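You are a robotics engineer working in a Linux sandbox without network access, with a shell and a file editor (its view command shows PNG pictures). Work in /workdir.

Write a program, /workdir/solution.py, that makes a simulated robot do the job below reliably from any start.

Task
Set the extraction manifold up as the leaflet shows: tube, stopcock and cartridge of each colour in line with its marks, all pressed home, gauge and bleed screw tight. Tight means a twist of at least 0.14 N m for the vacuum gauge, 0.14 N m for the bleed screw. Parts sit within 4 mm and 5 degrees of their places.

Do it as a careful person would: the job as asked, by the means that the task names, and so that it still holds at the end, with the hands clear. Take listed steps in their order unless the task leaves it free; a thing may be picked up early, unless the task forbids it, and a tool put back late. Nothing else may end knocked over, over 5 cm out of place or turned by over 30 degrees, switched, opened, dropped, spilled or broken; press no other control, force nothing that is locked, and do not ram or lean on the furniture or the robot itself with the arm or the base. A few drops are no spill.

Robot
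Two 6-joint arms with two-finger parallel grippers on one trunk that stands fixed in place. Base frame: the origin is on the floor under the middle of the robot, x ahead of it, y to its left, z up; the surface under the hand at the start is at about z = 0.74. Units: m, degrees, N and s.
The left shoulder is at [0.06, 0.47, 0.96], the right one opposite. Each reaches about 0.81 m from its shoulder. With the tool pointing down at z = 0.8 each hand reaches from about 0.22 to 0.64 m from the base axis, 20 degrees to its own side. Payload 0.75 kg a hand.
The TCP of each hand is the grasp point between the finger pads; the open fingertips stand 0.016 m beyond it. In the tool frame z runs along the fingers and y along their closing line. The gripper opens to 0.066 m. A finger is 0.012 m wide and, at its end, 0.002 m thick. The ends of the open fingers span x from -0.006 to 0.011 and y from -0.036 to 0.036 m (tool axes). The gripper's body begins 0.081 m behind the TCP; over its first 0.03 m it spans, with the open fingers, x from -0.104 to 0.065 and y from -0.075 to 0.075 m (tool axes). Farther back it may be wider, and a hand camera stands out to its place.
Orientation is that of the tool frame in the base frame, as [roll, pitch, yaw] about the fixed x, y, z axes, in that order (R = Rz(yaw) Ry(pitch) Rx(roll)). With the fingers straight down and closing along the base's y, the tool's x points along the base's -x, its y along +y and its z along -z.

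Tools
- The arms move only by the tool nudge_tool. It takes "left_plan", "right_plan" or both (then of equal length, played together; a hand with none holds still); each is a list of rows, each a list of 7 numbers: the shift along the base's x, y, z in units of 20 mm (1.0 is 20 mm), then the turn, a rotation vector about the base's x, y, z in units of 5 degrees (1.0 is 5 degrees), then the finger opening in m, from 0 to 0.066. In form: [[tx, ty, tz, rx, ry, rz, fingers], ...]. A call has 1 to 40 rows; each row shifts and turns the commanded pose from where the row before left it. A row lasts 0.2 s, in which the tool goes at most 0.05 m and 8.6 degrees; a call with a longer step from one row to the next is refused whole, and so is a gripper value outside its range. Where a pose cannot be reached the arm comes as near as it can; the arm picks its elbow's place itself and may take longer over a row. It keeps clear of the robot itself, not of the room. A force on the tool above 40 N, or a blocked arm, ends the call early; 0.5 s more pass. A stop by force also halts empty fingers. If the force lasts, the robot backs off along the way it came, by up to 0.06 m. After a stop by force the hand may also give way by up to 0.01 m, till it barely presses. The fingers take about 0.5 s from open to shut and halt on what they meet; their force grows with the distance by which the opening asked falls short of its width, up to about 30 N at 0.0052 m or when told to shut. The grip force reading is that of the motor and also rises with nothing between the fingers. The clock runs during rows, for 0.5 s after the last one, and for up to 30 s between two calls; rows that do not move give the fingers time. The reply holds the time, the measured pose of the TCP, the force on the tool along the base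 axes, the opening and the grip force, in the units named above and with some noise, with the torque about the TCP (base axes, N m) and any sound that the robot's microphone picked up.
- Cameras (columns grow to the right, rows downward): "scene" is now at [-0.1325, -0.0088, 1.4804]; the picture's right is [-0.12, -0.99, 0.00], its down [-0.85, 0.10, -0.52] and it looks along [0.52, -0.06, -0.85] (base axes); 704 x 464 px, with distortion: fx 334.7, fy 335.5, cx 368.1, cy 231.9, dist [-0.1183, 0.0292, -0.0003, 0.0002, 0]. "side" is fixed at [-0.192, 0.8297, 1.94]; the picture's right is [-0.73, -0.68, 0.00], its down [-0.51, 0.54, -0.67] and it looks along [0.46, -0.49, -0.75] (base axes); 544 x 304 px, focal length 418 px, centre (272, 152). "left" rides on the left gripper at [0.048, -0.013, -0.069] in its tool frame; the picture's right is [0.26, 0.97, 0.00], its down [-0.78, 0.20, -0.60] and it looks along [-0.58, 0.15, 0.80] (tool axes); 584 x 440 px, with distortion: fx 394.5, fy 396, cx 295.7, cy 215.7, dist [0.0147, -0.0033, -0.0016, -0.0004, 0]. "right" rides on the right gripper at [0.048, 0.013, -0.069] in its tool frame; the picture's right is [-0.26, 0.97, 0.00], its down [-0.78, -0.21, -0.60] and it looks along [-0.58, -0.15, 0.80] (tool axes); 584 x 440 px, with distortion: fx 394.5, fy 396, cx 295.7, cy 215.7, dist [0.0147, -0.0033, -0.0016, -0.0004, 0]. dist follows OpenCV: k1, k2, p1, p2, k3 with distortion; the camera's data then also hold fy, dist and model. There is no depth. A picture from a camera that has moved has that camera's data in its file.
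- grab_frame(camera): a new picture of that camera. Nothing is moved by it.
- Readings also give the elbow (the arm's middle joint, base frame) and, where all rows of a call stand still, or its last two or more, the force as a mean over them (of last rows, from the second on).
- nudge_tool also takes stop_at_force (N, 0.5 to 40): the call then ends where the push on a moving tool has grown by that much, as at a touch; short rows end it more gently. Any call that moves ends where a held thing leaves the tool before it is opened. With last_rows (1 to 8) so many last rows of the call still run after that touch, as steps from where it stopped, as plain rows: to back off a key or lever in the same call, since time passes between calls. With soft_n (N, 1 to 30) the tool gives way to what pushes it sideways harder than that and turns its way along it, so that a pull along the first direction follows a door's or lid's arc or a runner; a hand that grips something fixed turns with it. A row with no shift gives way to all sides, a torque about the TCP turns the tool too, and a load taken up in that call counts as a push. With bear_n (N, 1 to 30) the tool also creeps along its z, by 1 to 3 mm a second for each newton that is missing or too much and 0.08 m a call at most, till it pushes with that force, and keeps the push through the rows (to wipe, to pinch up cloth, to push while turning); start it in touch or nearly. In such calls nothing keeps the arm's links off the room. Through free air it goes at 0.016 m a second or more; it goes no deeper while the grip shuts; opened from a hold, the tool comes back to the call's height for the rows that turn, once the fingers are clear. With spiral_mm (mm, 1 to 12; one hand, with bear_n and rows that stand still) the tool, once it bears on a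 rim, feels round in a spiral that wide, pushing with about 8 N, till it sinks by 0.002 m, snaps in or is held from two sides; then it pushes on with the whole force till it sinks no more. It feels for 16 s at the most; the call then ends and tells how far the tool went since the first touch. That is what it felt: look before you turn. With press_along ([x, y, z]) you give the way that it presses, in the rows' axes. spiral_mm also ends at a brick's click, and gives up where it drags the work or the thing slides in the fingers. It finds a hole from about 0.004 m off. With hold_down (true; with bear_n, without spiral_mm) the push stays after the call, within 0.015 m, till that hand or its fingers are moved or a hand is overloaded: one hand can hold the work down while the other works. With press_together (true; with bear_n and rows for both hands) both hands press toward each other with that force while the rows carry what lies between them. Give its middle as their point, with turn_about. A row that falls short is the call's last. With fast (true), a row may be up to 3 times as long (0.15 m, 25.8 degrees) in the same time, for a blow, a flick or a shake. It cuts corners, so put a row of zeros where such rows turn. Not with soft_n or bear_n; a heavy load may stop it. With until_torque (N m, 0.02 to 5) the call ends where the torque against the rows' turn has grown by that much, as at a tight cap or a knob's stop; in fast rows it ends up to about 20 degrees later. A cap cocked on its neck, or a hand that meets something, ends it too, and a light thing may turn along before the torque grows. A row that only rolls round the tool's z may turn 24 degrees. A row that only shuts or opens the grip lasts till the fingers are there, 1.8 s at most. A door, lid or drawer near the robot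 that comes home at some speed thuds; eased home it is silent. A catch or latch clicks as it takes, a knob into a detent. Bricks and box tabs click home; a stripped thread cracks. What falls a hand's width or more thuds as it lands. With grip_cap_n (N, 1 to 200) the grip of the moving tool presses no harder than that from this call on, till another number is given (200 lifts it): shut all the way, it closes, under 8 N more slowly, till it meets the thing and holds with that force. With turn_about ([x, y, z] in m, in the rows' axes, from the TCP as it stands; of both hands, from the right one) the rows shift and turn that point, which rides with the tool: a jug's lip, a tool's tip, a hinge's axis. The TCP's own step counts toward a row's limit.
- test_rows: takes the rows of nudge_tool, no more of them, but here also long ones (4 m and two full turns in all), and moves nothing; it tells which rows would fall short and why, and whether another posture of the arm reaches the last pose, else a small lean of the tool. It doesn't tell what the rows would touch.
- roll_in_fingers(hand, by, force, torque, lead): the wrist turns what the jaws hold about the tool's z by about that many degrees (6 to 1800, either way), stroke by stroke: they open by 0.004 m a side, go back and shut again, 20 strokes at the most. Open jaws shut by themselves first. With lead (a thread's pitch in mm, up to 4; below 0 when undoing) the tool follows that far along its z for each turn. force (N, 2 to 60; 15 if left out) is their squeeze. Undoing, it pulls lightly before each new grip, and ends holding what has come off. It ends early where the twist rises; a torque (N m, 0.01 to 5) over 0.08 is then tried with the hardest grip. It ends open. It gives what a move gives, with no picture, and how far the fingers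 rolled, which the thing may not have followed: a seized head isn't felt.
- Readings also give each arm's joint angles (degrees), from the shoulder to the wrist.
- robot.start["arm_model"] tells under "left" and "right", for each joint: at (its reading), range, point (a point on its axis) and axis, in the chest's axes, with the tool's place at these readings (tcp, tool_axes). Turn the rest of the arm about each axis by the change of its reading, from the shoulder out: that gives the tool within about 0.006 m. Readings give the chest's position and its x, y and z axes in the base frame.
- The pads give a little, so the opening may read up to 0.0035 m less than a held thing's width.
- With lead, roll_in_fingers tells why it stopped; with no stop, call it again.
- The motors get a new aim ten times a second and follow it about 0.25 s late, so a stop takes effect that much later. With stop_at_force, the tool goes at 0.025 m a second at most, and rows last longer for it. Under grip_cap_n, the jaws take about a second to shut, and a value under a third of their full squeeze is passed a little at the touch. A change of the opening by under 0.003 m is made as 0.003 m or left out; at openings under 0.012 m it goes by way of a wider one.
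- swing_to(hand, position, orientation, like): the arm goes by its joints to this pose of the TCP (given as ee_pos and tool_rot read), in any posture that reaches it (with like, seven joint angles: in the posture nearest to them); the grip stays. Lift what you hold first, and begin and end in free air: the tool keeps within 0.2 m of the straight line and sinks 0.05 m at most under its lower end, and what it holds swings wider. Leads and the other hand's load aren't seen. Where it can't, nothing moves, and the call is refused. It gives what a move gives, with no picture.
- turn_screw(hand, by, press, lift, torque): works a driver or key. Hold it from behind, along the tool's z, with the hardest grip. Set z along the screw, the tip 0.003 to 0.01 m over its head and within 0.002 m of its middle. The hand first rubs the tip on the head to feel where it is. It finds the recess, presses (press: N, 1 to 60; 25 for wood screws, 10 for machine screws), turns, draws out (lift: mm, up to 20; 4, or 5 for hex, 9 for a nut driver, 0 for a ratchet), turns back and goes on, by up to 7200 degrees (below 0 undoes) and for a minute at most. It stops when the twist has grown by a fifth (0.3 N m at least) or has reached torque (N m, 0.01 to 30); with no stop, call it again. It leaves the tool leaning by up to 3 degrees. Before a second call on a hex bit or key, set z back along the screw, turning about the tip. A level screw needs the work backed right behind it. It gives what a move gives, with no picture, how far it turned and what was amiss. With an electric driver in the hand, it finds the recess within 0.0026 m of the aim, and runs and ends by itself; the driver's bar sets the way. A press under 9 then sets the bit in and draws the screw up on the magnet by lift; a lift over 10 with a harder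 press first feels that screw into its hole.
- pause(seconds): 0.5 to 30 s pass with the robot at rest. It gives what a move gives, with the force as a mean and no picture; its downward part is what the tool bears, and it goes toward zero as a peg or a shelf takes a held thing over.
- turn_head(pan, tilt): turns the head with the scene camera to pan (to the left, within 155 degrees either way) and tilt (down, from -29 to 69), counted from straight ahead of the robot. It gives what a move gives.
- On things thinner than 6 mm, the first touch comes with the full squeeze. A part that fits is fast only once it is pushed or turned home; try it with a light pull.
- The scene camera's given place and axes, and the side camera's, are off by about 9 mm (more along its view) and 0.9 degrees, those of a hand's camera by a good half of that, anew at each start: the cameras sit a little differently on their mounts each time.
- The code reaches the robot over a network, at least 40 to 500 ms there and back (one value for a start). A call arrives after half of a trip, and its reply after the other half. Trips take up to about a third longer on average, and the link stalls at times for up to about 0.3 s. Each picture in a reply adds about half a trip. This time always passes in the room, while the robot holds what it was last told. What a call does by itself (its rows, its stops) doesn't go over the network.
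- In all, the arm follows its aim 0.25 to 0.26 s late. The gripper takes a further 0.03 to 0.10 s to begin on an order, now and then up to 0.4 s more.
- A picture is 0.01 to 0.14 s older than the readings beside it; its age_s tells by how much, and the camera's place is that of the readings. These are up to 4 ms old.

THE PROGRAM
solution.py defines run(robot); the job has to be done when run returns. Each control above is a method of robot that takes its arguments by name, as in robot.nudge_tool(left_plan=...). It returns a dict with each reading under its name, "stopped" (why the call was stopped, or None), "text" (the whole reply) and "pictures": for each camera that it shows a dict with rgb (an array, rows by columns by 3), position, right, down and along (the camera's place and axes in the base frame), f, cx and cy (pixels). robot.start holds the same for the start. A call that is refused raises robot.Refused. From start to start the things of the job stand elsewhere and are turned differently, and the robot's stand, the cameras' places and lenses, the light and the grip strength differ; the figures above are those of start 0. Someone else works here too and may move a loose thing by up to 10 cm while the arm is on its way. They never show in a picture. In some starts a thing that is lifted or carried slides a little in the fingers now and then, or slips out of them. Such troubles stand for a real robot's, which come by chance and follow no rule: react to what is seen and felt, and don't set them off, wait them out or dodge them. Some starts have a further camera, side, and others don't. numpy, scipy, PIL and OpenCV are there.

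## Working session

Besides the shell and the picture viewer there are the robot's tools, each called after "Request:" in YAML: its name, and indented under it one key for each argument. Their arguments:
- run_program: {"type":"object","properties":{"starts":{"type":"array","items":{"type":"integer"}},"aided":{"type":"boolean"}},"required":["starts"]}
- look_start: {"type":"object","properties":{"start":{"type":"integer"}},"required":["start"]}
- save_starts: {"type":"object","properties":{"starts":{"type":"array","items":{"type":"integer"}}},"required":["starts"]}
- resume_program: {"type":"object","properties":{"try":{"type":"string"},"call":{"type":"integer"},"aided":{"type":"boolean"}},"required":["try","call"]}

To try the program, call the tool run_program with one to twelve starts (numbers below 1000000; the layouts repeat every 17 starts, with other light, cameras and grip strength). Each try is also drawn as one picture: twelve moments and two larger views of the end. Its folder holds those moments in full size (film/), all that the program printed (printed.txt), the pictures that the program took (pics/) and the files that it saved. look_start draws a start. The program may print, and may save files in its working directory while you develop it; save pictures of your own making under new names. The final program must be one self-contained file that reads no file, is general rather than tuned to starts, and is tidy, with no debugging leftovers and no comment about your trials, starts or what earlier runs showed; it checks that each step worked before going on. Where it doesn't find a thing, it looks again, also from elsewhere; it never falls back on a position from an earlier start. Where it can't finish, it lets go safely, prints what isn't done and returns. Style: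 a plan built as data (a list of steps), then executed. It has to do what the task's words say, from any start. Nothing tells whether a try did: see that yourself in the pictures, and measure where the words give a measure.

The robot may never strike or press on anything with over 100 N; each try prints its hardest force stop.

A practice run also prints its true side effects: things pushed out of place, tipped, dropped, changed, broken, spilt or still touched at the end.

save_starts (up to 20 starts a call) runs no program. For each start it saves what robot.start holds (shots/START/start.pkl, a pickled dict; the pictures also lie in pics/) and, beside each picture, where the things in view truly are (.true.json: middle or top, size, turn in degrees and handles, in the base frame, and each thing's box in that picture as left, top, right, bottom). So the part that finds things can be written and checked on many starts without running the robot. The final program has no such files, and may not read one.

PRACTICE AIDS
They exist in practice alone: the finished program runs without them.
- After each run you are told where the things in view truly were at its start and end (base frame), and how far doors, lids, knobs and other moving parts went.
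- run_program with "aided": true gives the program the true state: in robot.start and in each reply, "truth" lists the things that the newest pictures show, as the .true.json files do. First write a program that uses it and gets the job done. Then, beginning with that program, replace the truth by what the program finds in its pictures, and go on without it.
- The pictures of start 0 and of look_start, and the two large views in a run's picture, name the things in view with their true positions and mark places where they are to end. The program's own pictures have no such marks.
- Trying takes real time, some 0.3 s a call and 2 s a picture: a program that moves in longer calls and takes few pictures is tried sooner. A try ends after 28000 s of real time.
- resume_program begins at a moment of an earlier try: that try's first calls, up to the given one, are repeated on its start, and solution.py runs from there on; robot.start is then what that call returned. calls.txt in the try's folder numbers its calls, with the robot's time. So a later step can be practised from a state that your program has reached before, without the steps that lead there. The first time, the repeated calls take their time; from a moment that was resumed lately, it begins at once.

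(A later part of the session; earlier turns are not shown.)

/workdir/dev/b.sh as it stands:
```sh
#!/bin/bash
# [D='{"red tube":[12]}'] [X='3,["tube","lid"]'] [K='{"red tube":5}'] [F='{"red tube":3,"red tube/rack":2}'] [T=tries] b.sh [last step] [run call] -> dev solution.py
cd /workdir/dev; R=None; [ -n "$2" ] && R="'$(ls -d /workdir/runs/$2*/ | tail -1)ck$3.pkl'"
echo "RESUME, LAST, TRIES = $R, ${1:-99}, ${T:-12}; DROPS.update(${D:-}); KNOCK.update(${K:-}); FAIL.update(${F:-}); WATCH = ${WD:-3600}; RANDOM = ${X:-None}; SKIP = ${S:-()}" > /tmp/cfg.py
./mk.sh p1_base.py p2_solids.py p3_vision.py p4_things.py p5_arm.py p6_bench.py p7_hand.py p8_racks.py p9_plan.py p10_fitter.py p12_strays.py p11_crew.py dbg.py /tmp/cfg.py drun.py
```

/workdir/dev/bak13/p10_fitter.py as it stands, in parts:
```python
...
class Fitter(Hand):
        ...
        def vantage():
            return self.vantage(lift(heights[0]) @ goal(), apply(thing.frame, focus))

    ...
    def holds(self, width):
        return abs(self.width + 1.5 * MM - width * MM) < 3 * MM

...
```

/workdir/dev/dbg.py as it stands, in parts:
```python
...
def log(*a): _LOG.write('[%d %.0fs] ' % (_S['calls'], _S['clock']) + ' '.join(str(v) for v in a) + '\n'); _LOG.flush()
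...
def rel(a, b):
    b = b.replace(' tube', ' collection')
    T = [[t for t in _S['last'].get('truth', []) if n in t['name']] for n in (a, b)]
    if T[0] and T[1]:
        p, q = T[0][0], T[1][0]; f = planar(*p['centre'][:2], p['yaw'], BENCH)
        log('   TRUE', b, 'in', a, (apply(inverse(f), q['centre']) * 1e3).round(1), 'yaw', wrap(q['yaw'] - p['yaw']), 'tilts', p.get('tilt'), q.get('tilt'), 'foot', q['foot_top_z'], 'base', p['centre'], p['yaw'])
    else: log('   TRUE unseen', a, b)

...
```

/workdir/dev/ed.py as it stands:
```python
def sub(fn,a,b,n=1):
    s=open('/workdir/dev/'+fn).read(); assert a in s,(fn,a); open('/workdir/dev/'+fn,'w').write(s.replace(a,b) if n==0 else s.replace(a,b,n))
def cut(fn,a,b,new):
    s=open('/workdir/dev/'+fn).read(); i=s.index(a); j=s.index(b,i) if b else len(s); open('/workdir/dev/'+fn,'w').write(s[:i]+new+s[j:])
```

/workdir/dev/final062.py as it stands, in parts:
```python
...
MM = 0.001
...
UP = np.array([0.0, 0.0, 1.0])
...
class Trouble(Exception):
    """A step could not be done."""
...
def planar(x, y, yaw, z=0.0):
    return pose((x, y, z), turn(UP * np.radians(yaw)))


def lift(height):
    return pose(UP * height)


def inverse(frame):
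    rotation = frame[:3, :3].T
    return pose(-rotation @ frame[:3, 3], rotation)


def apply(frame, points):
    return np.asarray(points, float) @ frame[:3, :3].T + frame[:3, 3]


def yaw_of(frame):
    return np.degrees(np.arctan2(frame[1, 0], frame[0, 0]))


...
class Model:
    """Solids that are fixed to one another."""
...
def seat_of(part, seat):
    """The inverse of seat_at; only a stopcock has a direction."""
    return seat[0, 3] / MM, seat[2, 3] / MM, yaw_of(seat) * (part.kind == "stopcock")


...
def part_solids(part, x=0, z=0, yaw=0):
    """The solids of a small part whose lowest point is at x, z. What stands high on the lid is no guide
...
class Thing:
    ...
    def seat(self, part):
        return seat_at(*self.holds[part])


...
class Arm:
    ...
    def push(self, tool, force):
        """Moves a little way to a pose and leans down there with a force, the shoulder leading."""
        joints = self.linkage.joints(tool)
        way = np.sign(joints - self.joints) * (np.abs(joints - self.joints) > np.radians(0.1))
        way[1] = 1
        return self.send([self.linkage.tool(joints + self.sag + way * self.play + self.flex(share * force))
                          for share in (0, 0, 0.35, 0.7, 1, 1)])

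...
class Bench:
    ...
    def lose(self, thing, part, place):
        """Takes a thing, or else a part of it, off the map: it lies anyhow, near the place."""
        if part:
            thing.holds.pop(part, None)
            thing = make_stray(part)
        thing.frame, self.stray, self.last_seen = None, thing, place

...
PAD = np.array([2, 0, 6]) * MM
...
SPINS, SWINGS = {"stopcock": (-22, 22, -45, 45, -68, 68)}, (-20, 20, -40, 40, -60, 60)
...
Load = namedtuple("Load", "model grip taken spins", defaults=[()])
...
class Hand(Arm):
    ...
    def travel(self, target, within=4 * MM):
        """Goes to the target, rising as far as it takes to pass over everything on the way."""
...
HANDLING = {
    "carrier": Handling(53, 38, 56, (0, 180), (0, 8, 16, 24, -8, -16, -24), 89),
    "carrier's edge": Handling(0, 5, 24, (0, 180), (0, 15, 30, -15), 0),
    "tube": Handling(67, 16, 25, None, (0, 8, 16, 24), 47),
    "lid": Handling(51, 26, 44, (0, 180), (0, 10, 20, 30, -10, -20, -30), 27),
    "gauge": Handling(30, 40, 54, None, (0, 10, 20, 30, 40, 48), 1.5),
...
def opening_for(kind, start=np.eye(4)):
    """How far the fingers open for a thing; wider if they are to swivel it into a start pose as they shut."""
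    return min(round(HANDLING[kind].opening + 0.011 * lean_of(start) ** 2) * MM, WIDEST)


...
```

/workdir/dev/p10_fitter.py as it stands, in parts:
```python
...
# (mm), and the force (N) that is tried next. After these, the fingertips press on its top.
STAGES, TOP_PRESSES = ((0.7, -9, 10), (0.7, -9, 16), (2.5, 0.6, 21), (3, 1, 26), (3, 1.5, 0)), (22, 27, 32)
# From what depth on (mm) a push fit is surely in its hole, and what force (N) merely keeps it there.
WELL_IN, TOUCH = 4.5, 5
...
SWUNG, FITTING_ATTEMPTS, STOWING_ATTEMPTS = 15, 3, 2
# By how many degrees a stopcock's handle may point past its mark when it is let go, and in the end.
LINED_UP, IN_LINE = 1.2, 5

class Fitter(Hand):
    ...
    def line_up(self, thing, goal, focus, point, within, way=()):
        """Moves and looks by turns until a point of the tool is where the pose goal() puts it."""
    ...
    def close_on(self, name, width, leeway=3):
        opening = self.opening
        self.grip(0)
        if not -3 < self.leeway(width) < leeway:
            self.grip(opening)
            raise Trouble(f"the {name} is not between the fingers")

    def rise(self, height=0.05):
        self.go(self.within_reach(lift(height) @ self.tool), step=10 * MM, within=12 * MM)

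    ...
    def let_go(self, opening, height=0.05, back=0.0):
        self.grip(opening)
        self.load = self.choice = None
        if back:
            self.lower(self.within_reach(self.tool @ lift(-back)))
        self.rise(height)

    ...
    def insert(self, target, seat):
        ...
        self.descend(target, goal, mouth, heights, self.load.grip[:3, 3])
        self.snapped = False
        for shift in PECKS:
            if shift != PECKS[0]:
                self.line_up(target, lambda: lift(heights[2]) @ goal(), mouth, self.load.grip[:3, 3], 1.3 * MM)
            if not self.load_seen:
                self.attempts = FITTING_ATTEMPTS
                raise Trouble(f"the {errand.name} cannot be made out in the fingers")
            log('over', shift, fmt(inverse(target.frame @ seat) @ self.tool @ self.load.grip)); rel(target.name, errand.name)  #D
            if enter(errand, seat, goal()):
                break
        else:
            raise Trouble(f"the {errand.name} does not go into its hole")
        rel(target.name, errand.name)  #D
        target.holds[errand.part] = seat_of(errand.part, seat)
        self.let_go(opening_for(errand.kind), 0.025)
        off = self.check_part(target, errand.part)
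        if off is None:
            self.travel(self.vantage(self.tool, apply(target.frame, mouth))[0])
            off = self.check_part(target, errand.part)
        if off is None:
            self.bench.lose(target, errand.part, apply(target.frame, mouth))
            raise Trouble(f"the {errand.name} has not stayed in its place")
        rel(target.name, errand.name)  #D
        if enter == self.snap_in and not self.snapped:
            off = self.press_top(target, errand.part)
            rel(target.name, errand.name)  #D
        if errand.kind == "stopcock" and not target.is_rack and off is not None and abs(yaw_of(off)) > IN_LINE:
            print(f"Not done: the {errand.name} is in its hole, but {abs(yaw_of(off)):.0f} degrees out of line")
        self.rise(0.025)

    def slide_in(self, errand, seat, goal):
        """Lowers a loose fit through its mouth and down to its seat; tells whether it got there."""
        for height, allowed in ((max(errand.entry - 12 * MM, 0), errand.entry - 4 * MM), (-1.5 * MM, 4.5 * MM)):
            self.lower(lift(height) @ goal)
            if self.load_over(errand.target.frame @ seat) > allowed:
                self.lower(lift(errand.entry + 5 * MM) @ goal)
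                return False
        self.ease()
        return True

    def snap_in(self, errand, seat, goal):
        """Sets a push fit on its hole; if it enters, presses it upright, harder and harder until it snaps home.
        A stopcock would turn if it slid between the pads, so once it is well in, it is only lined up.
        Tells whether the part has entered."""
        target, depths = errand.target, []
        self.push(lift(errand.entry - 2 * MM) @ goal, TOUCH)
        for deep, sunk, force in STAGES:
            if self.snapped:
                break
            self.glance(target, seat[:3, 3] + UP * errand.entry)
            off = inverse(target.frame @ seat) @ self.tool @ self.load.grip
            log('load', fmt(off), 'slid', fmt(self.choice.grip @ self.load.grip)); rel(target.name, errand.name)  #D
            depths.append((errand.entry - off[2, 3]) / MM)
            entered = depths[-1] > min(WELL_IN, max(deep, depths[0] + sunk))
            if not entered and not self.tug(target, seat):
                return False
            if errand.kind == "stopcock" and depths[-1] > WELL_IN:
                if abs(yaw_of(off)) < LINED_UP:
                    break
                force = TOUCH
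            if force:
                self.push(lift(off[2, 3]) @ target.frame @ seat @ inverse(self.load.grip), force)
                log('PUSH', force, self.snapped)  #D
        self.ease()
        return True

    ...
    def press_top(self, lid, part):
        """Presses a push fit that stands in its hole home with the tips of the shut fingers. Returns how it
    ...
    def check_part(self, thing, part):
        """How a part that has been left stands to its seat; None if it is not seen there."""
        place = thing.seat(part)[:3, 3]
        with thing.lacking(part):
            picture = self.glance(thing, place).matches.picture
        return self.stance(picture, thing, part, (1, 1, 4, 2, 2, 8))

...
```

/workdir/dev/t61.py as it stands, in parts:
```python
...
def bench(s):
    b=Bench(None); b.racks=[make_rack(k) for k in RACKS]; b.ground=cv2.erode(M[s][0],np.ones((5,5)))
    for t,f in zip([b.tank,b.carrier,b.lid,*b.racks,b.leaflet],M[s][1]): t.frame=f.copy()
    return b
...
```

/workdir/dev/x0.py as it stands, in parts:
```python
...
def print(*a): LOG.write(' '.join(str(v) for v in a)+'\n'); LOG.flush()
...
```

```bash
cd /workdir/dev; cat p11_crew.py; sed -n 1,60p p4_things.py; cat ed.py; grep -n "def planar" -A6 p1_base.py
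```

```text
# ----------------------------------------------------------------------------------------------
# The job
# ----------------------------------------------------------------------------------------------

PHASES = (("carrier",), ("tube",), ("lid", "gauge", "bleed screw", "stopcock", "cartridge"))
# How the carrier and the lid are threaded into the tank, one corner first and then along its walls: how far
# that corner keeps from the end and from the side and how high it is over the rim (mm), then roll and pitch.
THREADING = ((8, 5, 12, 12, 3.5), (8, 5, -8, 12, 3.5), (-6, 5, -8, 12, 3.5), (-5, 5, -8, 12, 0),
             (-4, -2, -8, 12, 0), (-3, -1, -10, 0, 0), (0, 0, -18, 0, 0))
CARRIER_DROP = 20 * MM
# From what cost on a grasp calls for moving the tank, and a plan for the tank for setting something aside.
HINDERED, CRAMPED = 1.1, 2.5
TRIES, TIME_LIMIT = 12, 5000


def threading(ends, sides):
    """The poses of the carrier or lid on its way in, about the pose in which it meets the rim."""
    corner = np.array([132.5 * ends, 31.5 * sides, 0]) * MM
    return [pose(corner + np.array([-ends * x, -sides * y, z]) * MM,
                 turn(np.radians([-sides * roll, ends * pitch, 0]))) @ pose(-corner)
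            for x, y, z, roll, pitch in THREADING]


class Crew:
    """Both hands, of which one works while the other is parked."""

    def __init__(self, robot):
        self.robot, self.bench = robot, Bench(robot)
        self.hands = [Fitter(robot, side, self.bench) for side in ("left", "right")]
        self.aside, self.mapped, self.tank_missed = [], False, False
        # Each new look round starts from another side.
        self.gazes, self.swings = [(0, 45), (8, 49), (-8, 42)], [-15, 75, -35, 35, -75, 15]

    def other(self, hand):
        return self.hands[1 - self.hands.index(hand)]

    @property
    def holder(self):
        return next((hand for hand in self.hands if hand.load), None)

    def engage(self, hand):
        if hand.reply["clock"] > TIME_LIMIT:
            raise Hopeless("it has taken too long")
        self.other(hand).park()
        return hand

    def nearest(self, thing):
        return min(self.hands, key=lambda hand: hand.distance(thing.frame))

    def park(self):
        for hand in self.hands:
            hand.park()

    def find_things(self):
        bench = self.bench
        self.park()
        (pan, tilt), self.gazes = self.gazes[0], self.gazes[1:] + self.gazes[:1]
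        self.robot.turn_head(pan=pan, tilt=tilt)
        bench.survey(self.tank_missed)
        survey, self.tank_missed = Survey(bench, self.hands), False
        sides = {thing: self.nearest(thing) for thing in (bench.lid, bench.carrier, *bench.racks)}
        for hand in map(self.engage, self.hands):
            for thing in [thing for thing, nearest in sides.items() if nearest is hand]:
                if thing.is_rack:
                    survey.read(hand, thing)
                else:
                    survey.record(hand, thing, hand.seek(thing, ROUGH_LOOK))
            racks = [rack for rack in bench.racks if self.nearest(rack) is hand and rack not in sides]
            survey.circle(hand, min(racks or [bench.carrier, bench.lid], key=lambda thing: hand.distance(thing.frame)))
            with suppress(Lost):
                survey.record(hand, bench.tank, hand.seek(bench.tank))
        if all(sighting.thing is not bench.tank for sighting in survey.sightings):
            self.tank_missed = True
            raise Lost(bench.tank)
        self.mapped = True
        for t in bench.things: log(t.name, fmt(t.frame))  #D

    def bring_tank(self, kind):
        """Moves the tank to where the hands reach it for a kind of errand, and for as many as can be after it.
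        The carrier or the lid is set aside if it is badly in the way."""
        bench, tank, first = self.bench, self.bench.tank, [kind in phase for phase in PHASES].index(True)
        for _ in range(8):
            errands, stations = errands_for(bench), Stations(bench, self.hands)
            phases = [[errand for kind in phase for errand in errands[kind]] for phase in PHASES[first:]]
            move = stations.next_move(phases)
            loose = [t for t in (bench.carrier, bench.lid) if t not in tank.stack + self.aside]
            if loose and move.cost > CRAMPED:
                cost, _, thing = min((stations.next_move(phases, t).cost, abs(t.frame[1, 3]), t) for t in loose)
                if cost <= move.cost - 1:
                    self.set_aside(thing)
                    continue
            if not np.isfinite(move.cost):
                raise Trouble("there is no way to bring the tank within reach")
            if move.turned:
                tank.frame = tank.frame @ planar(0, 0, 180)
            if not move.hand:
                return
            log('MOVE', move.hand.side, tuple(move.wall), fmt(move.frames[0]), fmt(move.frames[-1]))  #D
            self.engage(move.hand).shift_tank(tank, move.wall, move.frames)
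        raise Trouble("the tank does not get to where the hands reach it")

    def set_aside(self, thing):
        log('ASIDE', thing.name)  #D
        choice = self.choose([Errand(thing.name, thing, None, thing, np.eye(4))])
        self.engage(choice.hand).fetch(choice)
        choice.hand.put_back()
        self.aside.append(thing)
        self.retrieve()

    def choose(self, errands):
        """The next of the errands, which is the one for the farthest seat, and the best way to do it."""
        shoulder = self.nearest(errands[0].source).linkage.shoulder
        errand = max(errands, key=lambda e: np.linalg.norm((e.target.frame @ e.seat)[:3, 3] - shoulder))
        return min((hand.choose(errand) for hand in self.hands), key=lambda choice: choice.cost)

    def fit(self, kind):
        """Fetches and fits all things of a kind."""
        while True:
            checkpoint(self)  #D
            self.retrieve()
            holder = self.holder
            if not holder:
                errands = errands_for(self.bench)[kind]
                if not errands:
                    return
                choice = self.choose(errands)
                if choice.cost > HINDERED:
                    self.bring_tank(kind)
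                    choice = self.choose(errands)
                log('=====', choice.errand.name, choice.hand.side, 'cost %.2f' % choice.cost, 'tilt %.0f' % (180 - lean_of(choice.grip)), 'head %.0f' % heading_of(choice.grip), 'turns %.0f %.0f' % (yaw_of(choice.start), yaw_of(choice.seat)))  #D
                holder = self.engage(choice.hand)
                holder.fetch(choice)
            self.deliver(holder)

    def deliver(self, holder):
        errand = self.engage(holder).choice.errand
        if not errand.target:
            return holder.lay_down()
        cost, seat = holder.best_seat(errand, holder.choice.grip)
        if not np.isfinite(cost) or holder.attempts >= FITTING_ATTEMPTS:
            return holder.put_back()
        holder.attempts += 1
        if errand.part:
            holder.insert(errand.target, seat)
        else:
            self.put_in_tank(holder, self.other(holder))

    def put_in_tank(self, holder, watcher):
        """One hand threads the carrier or the lid into the tank, which it hides from that hand's camera.
        The other hand watches."""
        errand = holder.choice.errand
        thing, tank = errand.source, errand.target

        def at(change):
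            return tank.frame @ lift(errand.entry) @ errand.seat @ change @ inverse(holder.load.grip)

        def watch(earlier):
            holder.regard_load(holder.picture())
            seen = None if watcher.parked else watcher.watch(holder, tank, earlier)
            while seen is None:
                view = next(views, None)
                if view is None:
                    raise Lost(tank)
                watcher.travel(view, within=10 * MM)
                seen = watcher.watch(holder, tank, None)
            return seen

        ways = [threading(*corner) for corner in product((1, -1), repeat=2)]
        way = min(ways, key=lambda poses: holder.stretch(at(poses[0])))
        views = watcher.viewpoints(tank, 0.09, (0.36, 0.4, 0.45), np.vstack([holder.limb(at(step)) for step in way]))
        watcher.opening = WIDEST
        holder.travel(holder.within_reach(at(lift(0.04))))
        seen = watch(None)
        holder.go(at(lift(0.015) @ way[0]), step=15 * MM, within=4 * MM)
        seen = watch(seen)
        holder.go(at(way[0]), step=8 * MM, within=2 * MM)
        holder.glide(*map(at, way[1:]), step=4 * MM, free=False)
        holder.regard_load(holder.picture())
        watcher.watch(holder, tank, seen)
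        drop = CARRIER_DROP if thing is self.bench.carrier else 0
        holder.lower(at(lift(drop - errand.entry)))
        height = holder.load_over(tank.frame @ errand.seat)
        if height > 1.5 * drop + 8 * MM or lean_of(holder.tool @ holder.load.grip) > 4:
            raise Trouble(f"the {thing.name} does not go into the tank")
        if not drop:
            holder.push(holder.tool, 12)
            holder.ease()
        thing.frame = tank.frame @ errand.seat
        tank.carry(thing)
        holder.let_go(holder.width + 6 * MM)
        holder.look(thing, first=True)
        rel('tank', thing.name)  #D

    def screw_in(self, part):
        lid = self.bench.lid
        self.fit(part.kind)
        place = tool_pose(apply(lid.frame @ lid.seat(part), UP * 0.03), 0)
        self.engage(min(self.hands, key=lambda hand: hand.stretch(place))).tighten(lid, part)

    def search(self):
        """Looks for the stray round its last place and then farther off, until two views agree on how it lies."""
        bench, views = self.bench, []
        places = np.array(list(product(np.arange(0.28, 0.74, 0.15), np.arange(-0.6, 0.61, 0.15), [BENCH])))
        places = sorted(places[bench.well_inside(places)], key=lambda place: np.linalg.norm(place - bench.last_seen))
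        bench.stray.frame, self.swings = None, self.swings[-2:] + self.swings[:-2]
        for index, (x, y, _) in enumerate([bench.last_seen] * 2 + places):
            place = np.array([x, y, BENCH + 0.04])
            hand = sorted(self.hands, key=lambda hand: hand.distance(pose(place)))[int(index == 1)]
            if hand.distance(pose(place)) > 0.72:
                continue
            self.engage(hand).opening = WIDEST
            distance = 0.27 if bench.stray.holds else 0.38
            for view in islice(hand.overlooks(place, distance, self.swings), 2 if index else 3):
                hand.travel(view, within=10 * MM)
                views.append(hand.surplus(place))
                for earlier in views[-2:-5:-1]:
                    frame = make_out(bench, [earlier, views[-1]])
                    if frame is not None:
                        log('FOUND', bench.stray.name, fmt(frame), 'lean %.0f' % lean_of(frame), 'centre', apply(frame, bench.stray.model.corners.mean(0))); truth(bench.stray.name)  #D
                        return frame
        raise Hopeless(f"the {bench.stray.name} is nowhere on the bench")

    def retrieve(self):
        """Finds the stray, if there is one. A small part is brought back to its rack, the carrier stood up."""
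        bench = self.bench
        for _ in range(6):
            if bench.stray and not self.holder:
                bench.take_in(self.search())
            if not bench.stray:
                return
            checkpoint(self)  #D
            if not self.holder:
                choice = (rescue if bench.stray.holds else righting)(bench, self.hands)
                log('RESCUE', choice.hand.side, 'cost %.2f' % choice.cost, 'to', choice.errand.target and choice.errand.target.name, fmt(choice.seat), 'grip', fmt(choice.grip), 'tool', fmt(bench.stray.frame @ choice.grip), 'leans %.0f %.0f' % (180 - lean_of(bench.stray.frame @ choice.grip), 180 - lean_of(choice.grip)))  #D
                self.engage(choice.hand).fetch(choice)
            errand = self.holder.choice.errand
            self.deliver(self.holder)
            if errand.target and errand.part in errand.target.holds:
                bench.lose(errand.target, errand.part, (errand.target.frame @ errand.seat)[:3, 3])
        raise Hopeless(f"the {bench.stray.name} cannot be put in order")

    def find_again(self, thing):
        """Looks for a thing that is not in its place, first with the scene camera and then from close by."""
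        self.park()
        self.bench.locate(thing)
        free = [hand for hand in self.hands if not hand.load or hand.choice.errand.part]
        try:
            self.engage(min(free, key=lambda hand: hand.distance(thing.frame))).inspect(thing)
        except Lost:
            if self.holder or thing.stack not in ([self.bench.carrier], [self.bench.lid]):
                raise
            self.bench.lose(thing, None, thing.frame[:3, 3])

    def get_clear(self):
        for hand in self.hands:
            if not hand.parked and hand.tool[2, 3] < BENCH + 0.25:
                hand.rise()

    def recover(self, trouble):
        """Gets the hands clear after some trouble, and finds again what was lost."""
        self.get_clear()
        if self.mapped and isinstance(trouble, Lost) and trouble.thing is not self.bench.stray:
            self.find_again(trouble.thing.stack[-1])
        if self.holder and self.holder.choice.errand.target is self.holder.choice.errand.source:
            self.holder.put_back()
        self.retrieve()

    def persist(self, step, *arguments):
        """Does a step; after any trouble it puts things in order and takes the step up again."""
        trouble = None
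        for _ in range(TRIES):
            try:
                if trouble:
                    self.recover(trouble)
                return step(self, *arguments)
            except (Trouble, ValueError, self.robot.Refused) as met:
                trouble = met
                print(f"Trying again: {trouble}")
        raise Hopeless(trouble)

    def give_up(self):
        """Sets down whatever is held, and takes the hands away."""
        for way in (Fitter.put_back, Fitter.lay_down, Fitter.lay_down):
            with suppress(Exception):
                self.get_clear()
                if self.holder:
                    way(self.holder)
        with suppress(Exception):
            self.get_clear()
            self.park()


PLAN = [
    ("find the things", Crew.find_things),
    ("bring the tank within reach for the carrier", Crew.bring_tank, "carrier"),
    ("set the carrier into the tank", Crew.fit, "carrier"),
    ("bring the tank within reach for the tubes", Crew.bring_tank, "tube"),
    ("put the tubes into the carrier", Crew.fit, "tube"),
    ("bring the tank within reach for the lid and its parts", Crew.bring_tank, "lid"),
    ("put the lid on", Crew.fit, "lid"),
    ("screw the gauge in", Crew.screw_in, GAUGE),
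    ("screw the bleed screw in", Crew.screw_in, BLEED),
    ("press the stopcocks home", Crew.fit, "stopcock"),
    ("press the cartridges home", Crew.fit, "cartridge"),
    ("take the hands away", Crew.park),
]
# ----------------------------------------------------------------------------------------------
# The things on the bench (sizes in mm; each has its origin under its middle)
# ----------------------------------------------------------------------------------------------

Part = namedtuple("Part", "kind colour")
GAUGE, BLEED = Part("gauge", "black"), Part("bleed screw", "brass")
PORT_PITCH, RACK_PITCH = 34, 37
THREAD_X, THREAD_START, THREAD_END = 116, 48.5, 42.3
SEATS = {"tube": 4, "gauge": THREAD_START, "bleed screw": THREAD_START, "stopcock": 42, "cartridge": 70}
BANDS = {"tube": 62, "cartridge": 59, "stopcock": 17}
TANK_FLOOR, TANK_RIM, LID_LEGS, LID_TOP, CARRIER_TOP = 6, 95, 28, 50, 51
STACKING = {"tank": 0.0, "carrier": TANK_FLOOR * MM, "lid": (TANK_RIM - LID_LEGS) * MM}


def seat_at(x, z, yaw=0):
    return planar(x * MM, 0, yaw, z * MM)


def seat_of(part, seat):
    """The inverse of seat_at; only a stopcock has a direction."""
    return seat[0, 3] / MM, seat[2, 3] / MM, yaw_of(seat) * (part.kind == "stopcock")


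def seat_for(part):
    """Where a part belongs, on the carrier or on the lid."""
    x = (COLOURS.index(part.colour) - 2) * PORT_PITCH if part.kind in BANDS else THREAD_X * (1 - 2 * (part == GAUGE))
    return seat_at(x, SEATS[part.kind])


def part_solids(part, x=0, z=0, yaw=0):
    """The solids of a small part whose lowest point is at x, z. What stands high on the lid is no guide
    to the lid's pose."""
    def ring(diameter, bottom, top, look, trust=1.0):
        return Cylinder(x, 0, diameter, z + bottom, z + top, look, trust * (z <= SEATS["stopcock"]))

    if part.kind == "tube":
        return [ring(15, 2, 8, "clear", 0), ring(16, 8, 50, "clear", 0.5), ring(16, 50, 73.5, part.colour),
                ring(16, 73.5, 75, "clear", 0.2)]
    if part.kind == "cartridge":
        return [ring(4, 0, 10, "clear", 0.3), ring(16, 12, 46, "clear", 0.5), ring(16, 46, 72, part.colour),
                ring(20, 72.5, 74, "clear", 0.2)]
    if part.kind == "stopcock":
        handle = [box(2.8, (-14.6, -10.7), (10.4, 25.5), part.colour), box(6, (-10.7, 0), (15, 21), part.colour, 0)]
        return [ring(4, 0, 8, "white", 0.3), ring(12, 8, 26, part.colour), ring(12, 26, 36, "white"),
                *[Hull(apply(seat_at(x, z, yaw), s.corners) / MM, s.look, s.trust) for s in handle]]
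    stem = [ring(8, 0, 8, "brass", 0), ring(13, 8, 17, "brass", 0)]
    if part.kind == "gauge":
        return stem + [ring(40, 17, 34, "black"), ring(37.5, 34, 35, "black"), ring(35.8, 35, 35, "white")]
    return stem + [ring(25.6, 17, 28.3, "brass"), ring(24.6, 28.3, 29, "brass")]


class Thing:
    """Something that stands on the bench, with the small parts that it holds."""

    def __init__(self, name, size, solids, probes, walls=None):
        self.name, self.size, self.solids, self.own_probes = name, size, solids, probes
        self.walls = walls
        self.holds = {}
        self.frame = None
        self.stack = [self]
def sub(fn,a,b,n=1):
    s=open('/workdir/dev/'+fn).read(); assert a in s,(fn,a); open('/workdir/dev/'+fn,'w').write(s.replace(a,b) if n==0 else s.replace(a,b,n))
def cut(fn,a,b,new):
    s=open('/workdir/dev/'+fn).read(); i=s.index(a); j=s.index(b,i) if b else len(s); open('/workdir/dev/'+fn,'w').write(s[:i]+new+s[j:])
69:def planar(x, y, yaw, z=0.0):
70-    return pose((x, y, z), turn(UP * np.radians(yaw)))
71-
72-
73-def lift(height):
74-    return pose(UP * height)
75-
```

```bash
cd /workdir/dev; mkdir -p bak21; cp p*.py bak21/; cat > /tmp/e.py <<'E'
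from ed import *
f='p10_fitter.py'
cut(f,'''        rel(target.name, errand.name)  #D
        target.holds[errand.part] = seat_of(errand.part, seat)
''','    def slide_in(','''        rel(target.name, errand.name)  #D
        choice, directed = self.choice, errand.kind == "stopcock" and not target.is_rack
        off = self.leave(errand, seat)
        for _ in range(FITTING_ATTEMPTS):
            if directed and not self.snapped and abs(yaw_of(off)) > ASKEW:
                off = self.turn_back(choice, seat, yaw_of(off))
        if enter == self.snap_in and not self.snapped:
            off = self.press_top(target, errand.part)
            rel(target.name, errand.name)  #D
        if directed and off is not None and abs(yaw_of(off)) > IN_LINE:
            print(f"Not done: the {errand.name} is in its hole, but {abs(yaw_of(off)):.0f} degrees out of line")
        self.rise(0.025)

    def leave(self, errand, seat):
        """Lets go of a part in its hole, and returns how it then stands to its seat."""
        target = errand.target
        target.holds[errand.part] = seat_of(errand.part, seat)
        self.let_go(opening_for(errand.kind), 0.025)
        off, mouth = self.check_part(target, errand.part), apply(target.frame @ seat, UP * errand.entry)
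        if off is None:
            self.travel(self.vantage(self.tool, mouth)[0])
            off = self.check_part(target, errand.part)
        if off is None:
            self.bench.lose(target, errand.part, mouth)
            raise Trouble(f"the {errand.name} has not stayed in its place")
        rel(target.name, errand.name)  #D
        return off

    def turn_back(self, choice, seat, angle):
        """Takes hold again of a stopcock that has turned by an angle as it was let go, lines it up and leaves it."""
        errand, lid, stand = choice.errand, choice.errand.target, seat @ planar(0, 0, angle)
        log('PUSH 0 Retake')  #D

        def goal():
            return lid.frame @ stand @ choice.grip

        self.line_up(lid, goal, apply(seat, UP * errand.entry), PAD, 1.3 * MM, [lift(0.025) @ goal()])
        grip = inverse(self.tool) @ lid.frame @ stand
        self.close_on(errand.name, HANDLING[errand.kind].width)
        del lid.holds[errand.part]
        self.load, self.choice = Load(Model(part_solids(errand.part)), grip, grip, SPINS[errand.kind]), choice
        if not self.work_in(errand, seat):
            raise Trouble(f"the {errand.name} has come out of its hole")
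        return self.leave(errand, seat)

''')
cut(f,'    def snap_in(','        for deep, sunk, force in STAGES:','''    def snap_in(self, errand, seat, goal):
        """Sets a push fit on its hole and works it in; tells whether it has entered."""
        self.push(lift(errand.entry - 2 * MM) @ goal, TOUCH)
        return self.work_in(errand, seat)

    def work_in(self, errand, seat):
        """Presses a push fit upright, harder and harder until it snaps home. A stopcock would turn if it slid
        between the pads, so once it is well in, it is only lined up. Tells whether the part is in its hole."""
        target, depths = errand.target, []
''')
sub(f,'''# By how many degrees a stopcock's handle may point past its mark when it is let go, and in the end.
LINED_UP, IN_LINE = 1.2, 5''','''# By how many degrees a stopcock's handle may point past its mark in the fingers, once let go, and in the end.
LINED_UP, ASKEW, IN_LINE = 1.2, 2, 5
ASKEW = 0.45  #D''')
sub(f,'(22, 27, 32)','(19, 25, 31)')
E
PYTHONPATH=.:$PYTHONPATH python /tmp/e.py; S='(1,2,3,4,7,8)' ./b.sh 10
```

```text
(no output)
```

Request:
run_program:
  starts: [160,155,166,159,154,150]
  aided: true

```text
start 160: the program ran to its end; ended at 532 s after 282 calls; force stops 0; side effects: none; picture: runs/067_start160/film.png
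truly, at the start (base frame, m): manifold tank middle [0.515, -0.019, 0.787], turned -50.0 degrees; tube carrier middle [0.38, 0.275, 0.782], turned 88.0 degrees; manifold lid middle [0.403, -0.314, 0.765], turned -91.0 degrees; red collection tube middle [0.505, 0.198, 0.781], turned -88.0 degrees; yellow collection tube middle [0.501, 0.309, 0.781], turned -88.0 degrees; green collection tube middle [0.507, 0.161, 0.781], turned -88.0 degrees; blue collection tube middle [0.502, 0.272, 0.781], turned -88.0 degrees; purple collection tube middle [0.504, 0.235, 0.781], turned -88.0 degrees; red stopcock middle [0.499, -0.349, 0.766], turned -103.0 degrees; red cartridge middle [0.61, 0.294, 0.781], turned -65.0 degrees; yellow stopcock middle [0.491, -0.386, 0.766], turned -103.0 degrees; yellow cartridge middle [0.656, 0.193, 0.781], turned -65.0 degrees; green stopcock middle [0.515, -0.277, 0.766], turned -103.0 degrees; green cartridge middle [0.625, 0.26, 0.781], turned -65.0 degrees; blue stopcock middle [0.483, -0.422, 0.766], turned -103.0 degrees; blue cartridge middle [0.594, 0.328, 0.781], turned -65.0 degrees
truly, at the end (base frame, m): manifold tank middle [0.438, -0.029, 0.787], turned -59.0 degrees; tube carrier middle [0.38, 0.275, 0.782], turned 88.0 degrees; manifold lid middle [0.44, -0.036, 0.832], turned -59.0 degrees; red collection tube middle [0.505, 0.198, 0.781], turned -88.0 degrees; yellow collection tube middle [0.501, 0.309, 0.781], turned -88.0 degrees; green collection tube middle [0.507, 0.161, 0.781], turned -88.0 degrees; blue collection tube middle [0.502, 0.272, 0.781], turned -88.0 degrees; purple collection tube middle [0.504, 0.235, 0.781], turned -88.0 degrees; red stopcock middle [0.399, 0.026, 0.867], turned -60.0 degrees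; red cartridge middle [0.61, 0.294, 0.781], turned -65.0 degrees; yellow stopcock middle [0.416, -0.004, 0.867], turned -59.0 degrees; yellow cartridge middle [0.656, 0.193, 0.781], turned -65.0 degrees; green stopcock middle [0.434, -0.033, 0.867], turned -58.0 degrees; green cartridge middle [0.625, 0.26, 0.781], turned -65.0 degrees; blue stopcock middle [0.451, -0.062, 0.867], turned -59.0 degrees; blue cartridge middle [0.594, 0.328, 0.781], turned -65.0 degrees

start 155: the program ran to its end; ended at 459 s after 290 calls; force stops 0; side effects: none; picture: runs/067_start155/film.png
truly, at the start (base frame, m): manifold tank middle [0.387, -0.079, 0.787], turned -160.0 degrees; tube carrier middle [0.265, 0.291, 0.782], turned -86.0 degrees; manifold lid middle [0.296, -0.337, 0.765], turned -88.0 degrees; red collection tube middle [0.42, 0.253, 0.781], turned -63.0 degrees; yellow collection tube middle [0.37, 0.352, 0.781], turned -63.0 degrees; green collection tube middle [0.436, 0.22, 0.781], turned -63.0 degrees; blue collection tube middle [0.386, 0.319, 0.781], turned -63.0 degrees; purple collection tube middle [0.403, 0.286, 0.781], turned -63.0 degrees; red stopcock middle [0.41, -0.357, 0.766], turned -96.0 degrees; red cartridge middle [0.515, 0.328, 0.781], turned -87.0 degrees; yellow stopcock middle [0.405, -0.394, 0.766], turned -96.0 degrees; yellow cartridge middle [0.521, 0.217, 0.781], turned -87.0 degrees; green stopcock middle [0.418, -0.284, 0.766], turned -96.0 degrees; green cartridge middle [0.517, 0.291, 0.781], turned -87.0 degrees; blue stopcock middle [0.401, -0.431, 0.766], turned -96.0 degrees; blue cartridge middle [0.513, 0.365, 0.781], turned -87.0 degrees
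truly, at the end (base frame, m): manifold tank middle [0.293, -0.029, 0.787], turned -91.0 degrees; tube carrier middle [0.265, 0.291, 0.782], turned -86.0 degrees; manifold lid middle [0.292, -0.036, 0.832], turned -91.0 degrees; red collection tube middle [0.42, 0.253, 0.781], turned -63.0 degrees; yellow collection tube middle [0.37, 0.352, 0.781], turned -63.0 degrees; green collection tube middle [0.436, 0.22, 0.781], turned -63.0 degrees; blue collection tube middle [0.386, 0.319, 0.781], turned -63.0 degrees; purple collection tube middle [0.403, 0.286, 0.781], turned -63.0 degrees; red stopcock middle [0.289, 0.038, 0.867], turned -91.0 degrees; red cartridge middle [0.515, 0.328, 0.781], turned -87.0 degrees; yellow stopcock middle [0.288, 0.004, 0.867], turned -90.0 degrees; yellow cartridge middle [0.521, 0.217, 0.781], turned -87.0 degrees; green stopcock middle [0.288, -0.03, 0.867], turned -91.0 degrees; green cartridge middle [0.517, 0.291, 0.781], turned -87.0 degrees; blue stopcock middle [0.287, -0.064, 0.867], turned -90.0 degrees; blue cartridge middle [0.513, 0.365, 0.781], turned -87.0 degrees

start 166: the program ran to its end; ended at 448 s after 270 calls; force stops 0; side effects: none; picture: runs/067_start166/film.png
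truly, at the start (base frame, m): manifold tank middle [0.481, 0.019, 0.787], turned -1.0 degrees; tube carrier middle [0.379, 0.368, 0.782], turned -100.0 degrees; manifold lid middle [0.353, -0.315, 0.765], turned -97.0 degrees; red collection tube middle [0.472, 0.263, 0.781], turned -91.0 degrees; yellow collection tube middle [0.473, 0.374, 0.781], turned -91.0 degrees; green collection tube middle [0.471, 0.226, 0.781], turned -91.0 degrees; blue collection tube middle [0.472, 0.337, 0.781], turned -91.0 degrees; purple collection tube middle [0.472, 0.3, 0.781], turned -91.0 degrees; red stopcock middle [0.445, -0.31, 0.766], turned -90.0 degrees; red cartridge middle [0.564, 0.322, 0.781], turned -89.0 degrees; yellow stopcock middle [0.445, -0.347, 0.766], turned -90.0 degrees; yellow cartridge middle [0.565, 0.211, 0.781], turned -89.0 degrees; green stopcock middle [0.445, -0.236, 0.766], turned -90.0 degrees; green cartridge middle [0.564, 0.285, 0.781], turned -89.0 degrees; blue stopcock middle [0.445, -0.384, 0.766], turned -90.0 degrees; blue cartridge middle [0.563, 0.359, 0.781], turned -89.0 degrees
truly, at the end (base frame, m): manifold tank middle [0.352, 0.007, 0.787], turned -83.0 degrees; tube carrier middle [0.379, 0.368, 0.782], turned -100.0 degrees; manifold lid middle [0.353, 0.0, 0.832], turned -83.0 degrees; red collection tube middle [0.472, 0.263, 0.781], turned -91.0 degrees; yellow collection tube middle [0.473, 0.374, 0.781], turned -91.0 degrees; green collection tube middle [0.471, 0.226, 0.781], turned -91.0 degrees; blue collection tube middle [0.472, 0.337, 0.781], turned -91.0 degrees; purple collection tube middle [0.472, 0.3, 0.781], turned -91.0 degrees; red stopcock middle [0.34, 0.073, 0.867], turned -80.0 degrees; red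 cartridge middle [0.564, 0.322, 0.781], turned -89.0 degrees; yellow stopcock middle [0.344, 0.039, 0.867], turned -82.0 degrees; yellow cartridge middle [0.565, 0.211, 0.781], turned -89.0 degrees; green stopcock middle [0.348, 0.005, 0.867], turned -82.0 degrees; green cartridge middle [0.564, 0.285, 0.781], turned -89.0 degrees; blue stopcock middle [0.352, -0.028, 0.867], turned -83.0 degrees; blue cartridge middle [0.563, 0.359, 0.781], turned -89.0 degrees

start 159: the program ran to its end; ended at 675 s after 342 calls; force stops 0; side effects: none; picture: runs/067_start159/film.png
truly, at the start (base frame, m): manifold tank middle [0.491, -0.054, 0.787], turned -105.0 degrees; tube carrier middle [0.298, 0.302, 0.782], turned -95.0 degrees; manifold lid middle [0.283, -0.06, 0.765], turned 95.0 degrees; red collection tube middle [0.399, 0.226, 0.781], turned -101.0 degrees; yellow collection tube middle [0.419, 0.335, 0.781], turned -101.0 degrees; green collection tube middle [0.392, 0.189, 0.781], turned -101.0 degrees; blue collection tube middle [0.412, 0.298, 0.781], turned -101.0 degrees; purple collection tube middle [0.406, 0.262, 0.781], turned -101.0 degrees; red stopcock middle [0.391, -0.343, 0.766], turned -87.0 degrees; red cartridge middle [0.521, 0.257, 0.781], turned -68.0 degrees; yellow stopcock middle [0.393, -0.38, 0.766], turned -87.0 degrees; yellow cartridge middle [0.563, 0.155, 0.781], turned -68.0 degrees; green stopcock middle [0.387, -0.269, 0.766], turned -87.0 degrees; green cartridge middle [0.535, 0.223, 0.781], turned -68.0 degrees; blue stopcock middle [0.395, -0.417, 0.766], turned -87.0 degrees; blue cartridge middle [0.507, 0.292, 0.781], turned -68.0 degrees
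truly, at the end (base frame, m): manifold tank middle [0.395, -0.022, 0.787], turned -76.0 degrees; tube carrier middle [0.298, 0.302, 0.782], turned -95.0 degrees; manifold lid middle [0.395, -0.027, 0.832], turned -76.0 degrees; red collection tube middle [0.399, 0.226, 0.781], turned -101.0 degrees; yellow collection tube middle [0.419, 0.335, 0.781], turned -101.0 degrees; green collection tube middle [0.392, 0.189, 0.781], turned -101.0 degrees; blue collection tube middle [0.412, 0.298, 0.781], turned -101.0 degrees; purple collection tube middle [0.406, 0.262, 0.781], turned -101.0 degrees; red stopcock middle [0.373, 0.044, 0.867], turned -79.0 degrees; red cartridge middle [0.521, 0.257, 0.781], turned -68.0 degrees; yellow stopcock middle [0.382, 0.011, 0.867], turned -76.0 degrees; yellow cartridge middle [0.563, 0.155, 0.781], turned -68.0 degrees; green stopcock middle [0.39, -0.022, 0.867], turned -75.0 degrees; green cartridge middle [0.535, 0.223, 0.781], turned -68.0 degrees; blue stopcock middle [0.398, -0.055, 0.867], turned -76.0 degrees; blue cartridge middle [0.507, 0.292, 0.781], turned -68.0 degrees

start 154: the program ran to its end; ended at 546 s after 314 calls; force stops 0; side effects: none; picture: runs/067_start154/film.png
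truly, at the start (base frame, m): manifold tank middle [0.61, -0.089, 0.787], turned 119.0 degrees; tube carrier middle [0.443, 0.08, 0.782], turned -90.0 degrees; manifold lid middle [0.438, -0.398, 0.765], turned -84.0 degrees; red collection tube middle [0.55, 0.176, 0.781], turned -119.0 degrees; yellow collection tube middle [0.603, 0.273, 0.781], turned -119.0 degrees; green collection tube middle [0.532, 0.143, 0.781], turned -119.0 degrees; blue collection tube middle [0.585, 0.241, 0.781], turned -119.0 degrees; purple collection tube middle [0.567, 0.208, 0.781], turned -119.0 degrees; red stopcock middle [0.56, -0.404, 0.766], turned -77.0 degrees; red cartridge middle [0.68, 0.251, 0.781], turned -82.0 degrees; yellow stopcock middle [0.568, -0.44, 0.766], turned -77.0 degrees; yellow cartridge middle [0.696, 0.141, 0.781], turned -82.0 degrees; green stopcock middle [0.543, -0.332, 0.766], turned -77.0 degrees; green cartridge middle [0.685, 0.214, 0.781], turned -82.0 degrees; blue stopcock middle [0.577, -0.476, 0.766], turned -77.0 degrees; blue cartridge middle [0.675, 0.287, 0.781], turned -82.0 degrees
truly, at the end (base frame, m): manifold tank middle [0.448, -0.027, 0.787], turned 91.0 degrees; tube carrier middle [0.603, 0.434, 0.782], turned 15.0 degrees; manifold lid middle [0.447, -0.034, 0.832], turned -89.0 degrees; red collection tube middle [0.55, 0.176, 0.781], turned -119.0 degrees; yellow collection tube middle [0.603, 0.273, 0.781], turned -119.0 degrees; green collection tube middle [0.532, 0.143, 0.781], turned -119.0 degrees; blue collection tube middle [0.585, 0.241, 0.781], turned -119.0 degrees; purple collection tube middle [0.567, 0.208, 0.781], turned -119.0 degrees; red stopcock middle [0.441, 0.04, 0.867], turned -89.0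 degrees; red cartridge middle [0.68, 0.251, 0.781], turned -82.0 degrees; yellow stopcock middle [0.442, 0.006, 0.867], turned -89.0 degrees; yellow cartridge middle [0.696, 0.141, 0.781], turned -82.0 degrees; green stopcock middle [0.442, -0.028, 0.867], turned -88.0 degrees; green cartridge middle [0.685, 0.214, 0.781], turned -82.0 degrees; blue stopcock middle [0.443, -0.062, 0.867], turned -90.0 degrees; blue cartridge middle [0.675, 0.287, 0.781], turned -82.0 degrees

start 150: the program ran to its end; ended at 556 s after 281 calls; force stops 0; side effects: none; picture: runs/067_start150/film.png
truly, at the start (base frame, m): manifold tank middle [0.472, -0.05, 0.787], turned -177.0 degrees; tube carrier middle [0.307, 0.176, 0.782], turned -90.0 degrees; manifold lid middle [0.333, -0.305, 0.765], turned 95.0 degrees; red collection tube middle [0.464, 0.209, 0.781], turned -66.0 degrees; yellow collection tube middle [0.418, 0.311, 0.781], turned -66.0 degrees; green collection tube middle [0.479, 0.175, 0.781], turned -66.0 degrees; blue collection tube middle [0.433, 0.277, 0.781], turned -66.0 degrees; purple collection tube middle [0.448, 0.243, 0.781], turned -66.0 degrees; red stopcock middle [0.433, -0.383, 0.766], turned -89.0 degrees; red cartridge middle [0.568, 0.273, 0.781], turned -98.0 degrees; yellow stopcock middle [0.433, -0.42, 0.766], turned -89.0 degrees; yellow cartridge middle [0.552, 0.163, 0.781], turned -98.0 degrees; green stopcock middle [0.431, -0.309, 0.766], turned -89.0 degrees; green cartridge middle [0.562, 0.236, 0.781], turned -98.0 degrees; blue stopcock middle [0.434, -0.457, 0.766], turned -89.0 degrees; blue cartridge middle [0.573, 0.31, 0.781], turned -98.0 degrees
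truly, at the end (base frame, m): manifold tank middle [0.414, -0.057, 0.787], turned -87.0 degrees; tube carrier middle [0.307, 0.176, 0.782], turned -90.0 degrees; manifold lid middle [0.413, -0.065, 0.832], turned -87.0 degrees; red collection tube middle [0.464, 0.209, 0.781], turned -66.0 degrees; yellow collection tube middle [0.418, 0.311, 0.781], turned -66.0 degrees; green collection tube middle [0.479, 0.175, 0.781], turned -66.0 degrees; blue collection tube middle [0.433, 0.277, 0.781], turned -66.0 degrees; purple collection tube middle [0.448, 0.243, 0.781], turned -66.0 degrees; red stopcock middle [0.405, 0.009, 0.867], turned -85.0 degrees; red cartridge middle [0.568, 0.273, 0.781], turned -98.0 degrees; yellow stopcock middle [0.406, -0.025, 0.867], turned -85.0 degrees; yellow cartridge middle [0.552, 0.163, 0.781], turned -98.0 degrees; green stopcock middle [0.408, -0.059, 0.867], turned -87.0 degrees; green cartridge middle [0.562, 0.236, 0.781], turned -98.0 degrees; blue stopcock middle [0.41, -0.093, 0.867], turned -87.0 degrees; blue cartridge middle [0.573, 0.31, 0.781], turned -98.0 degrees
```

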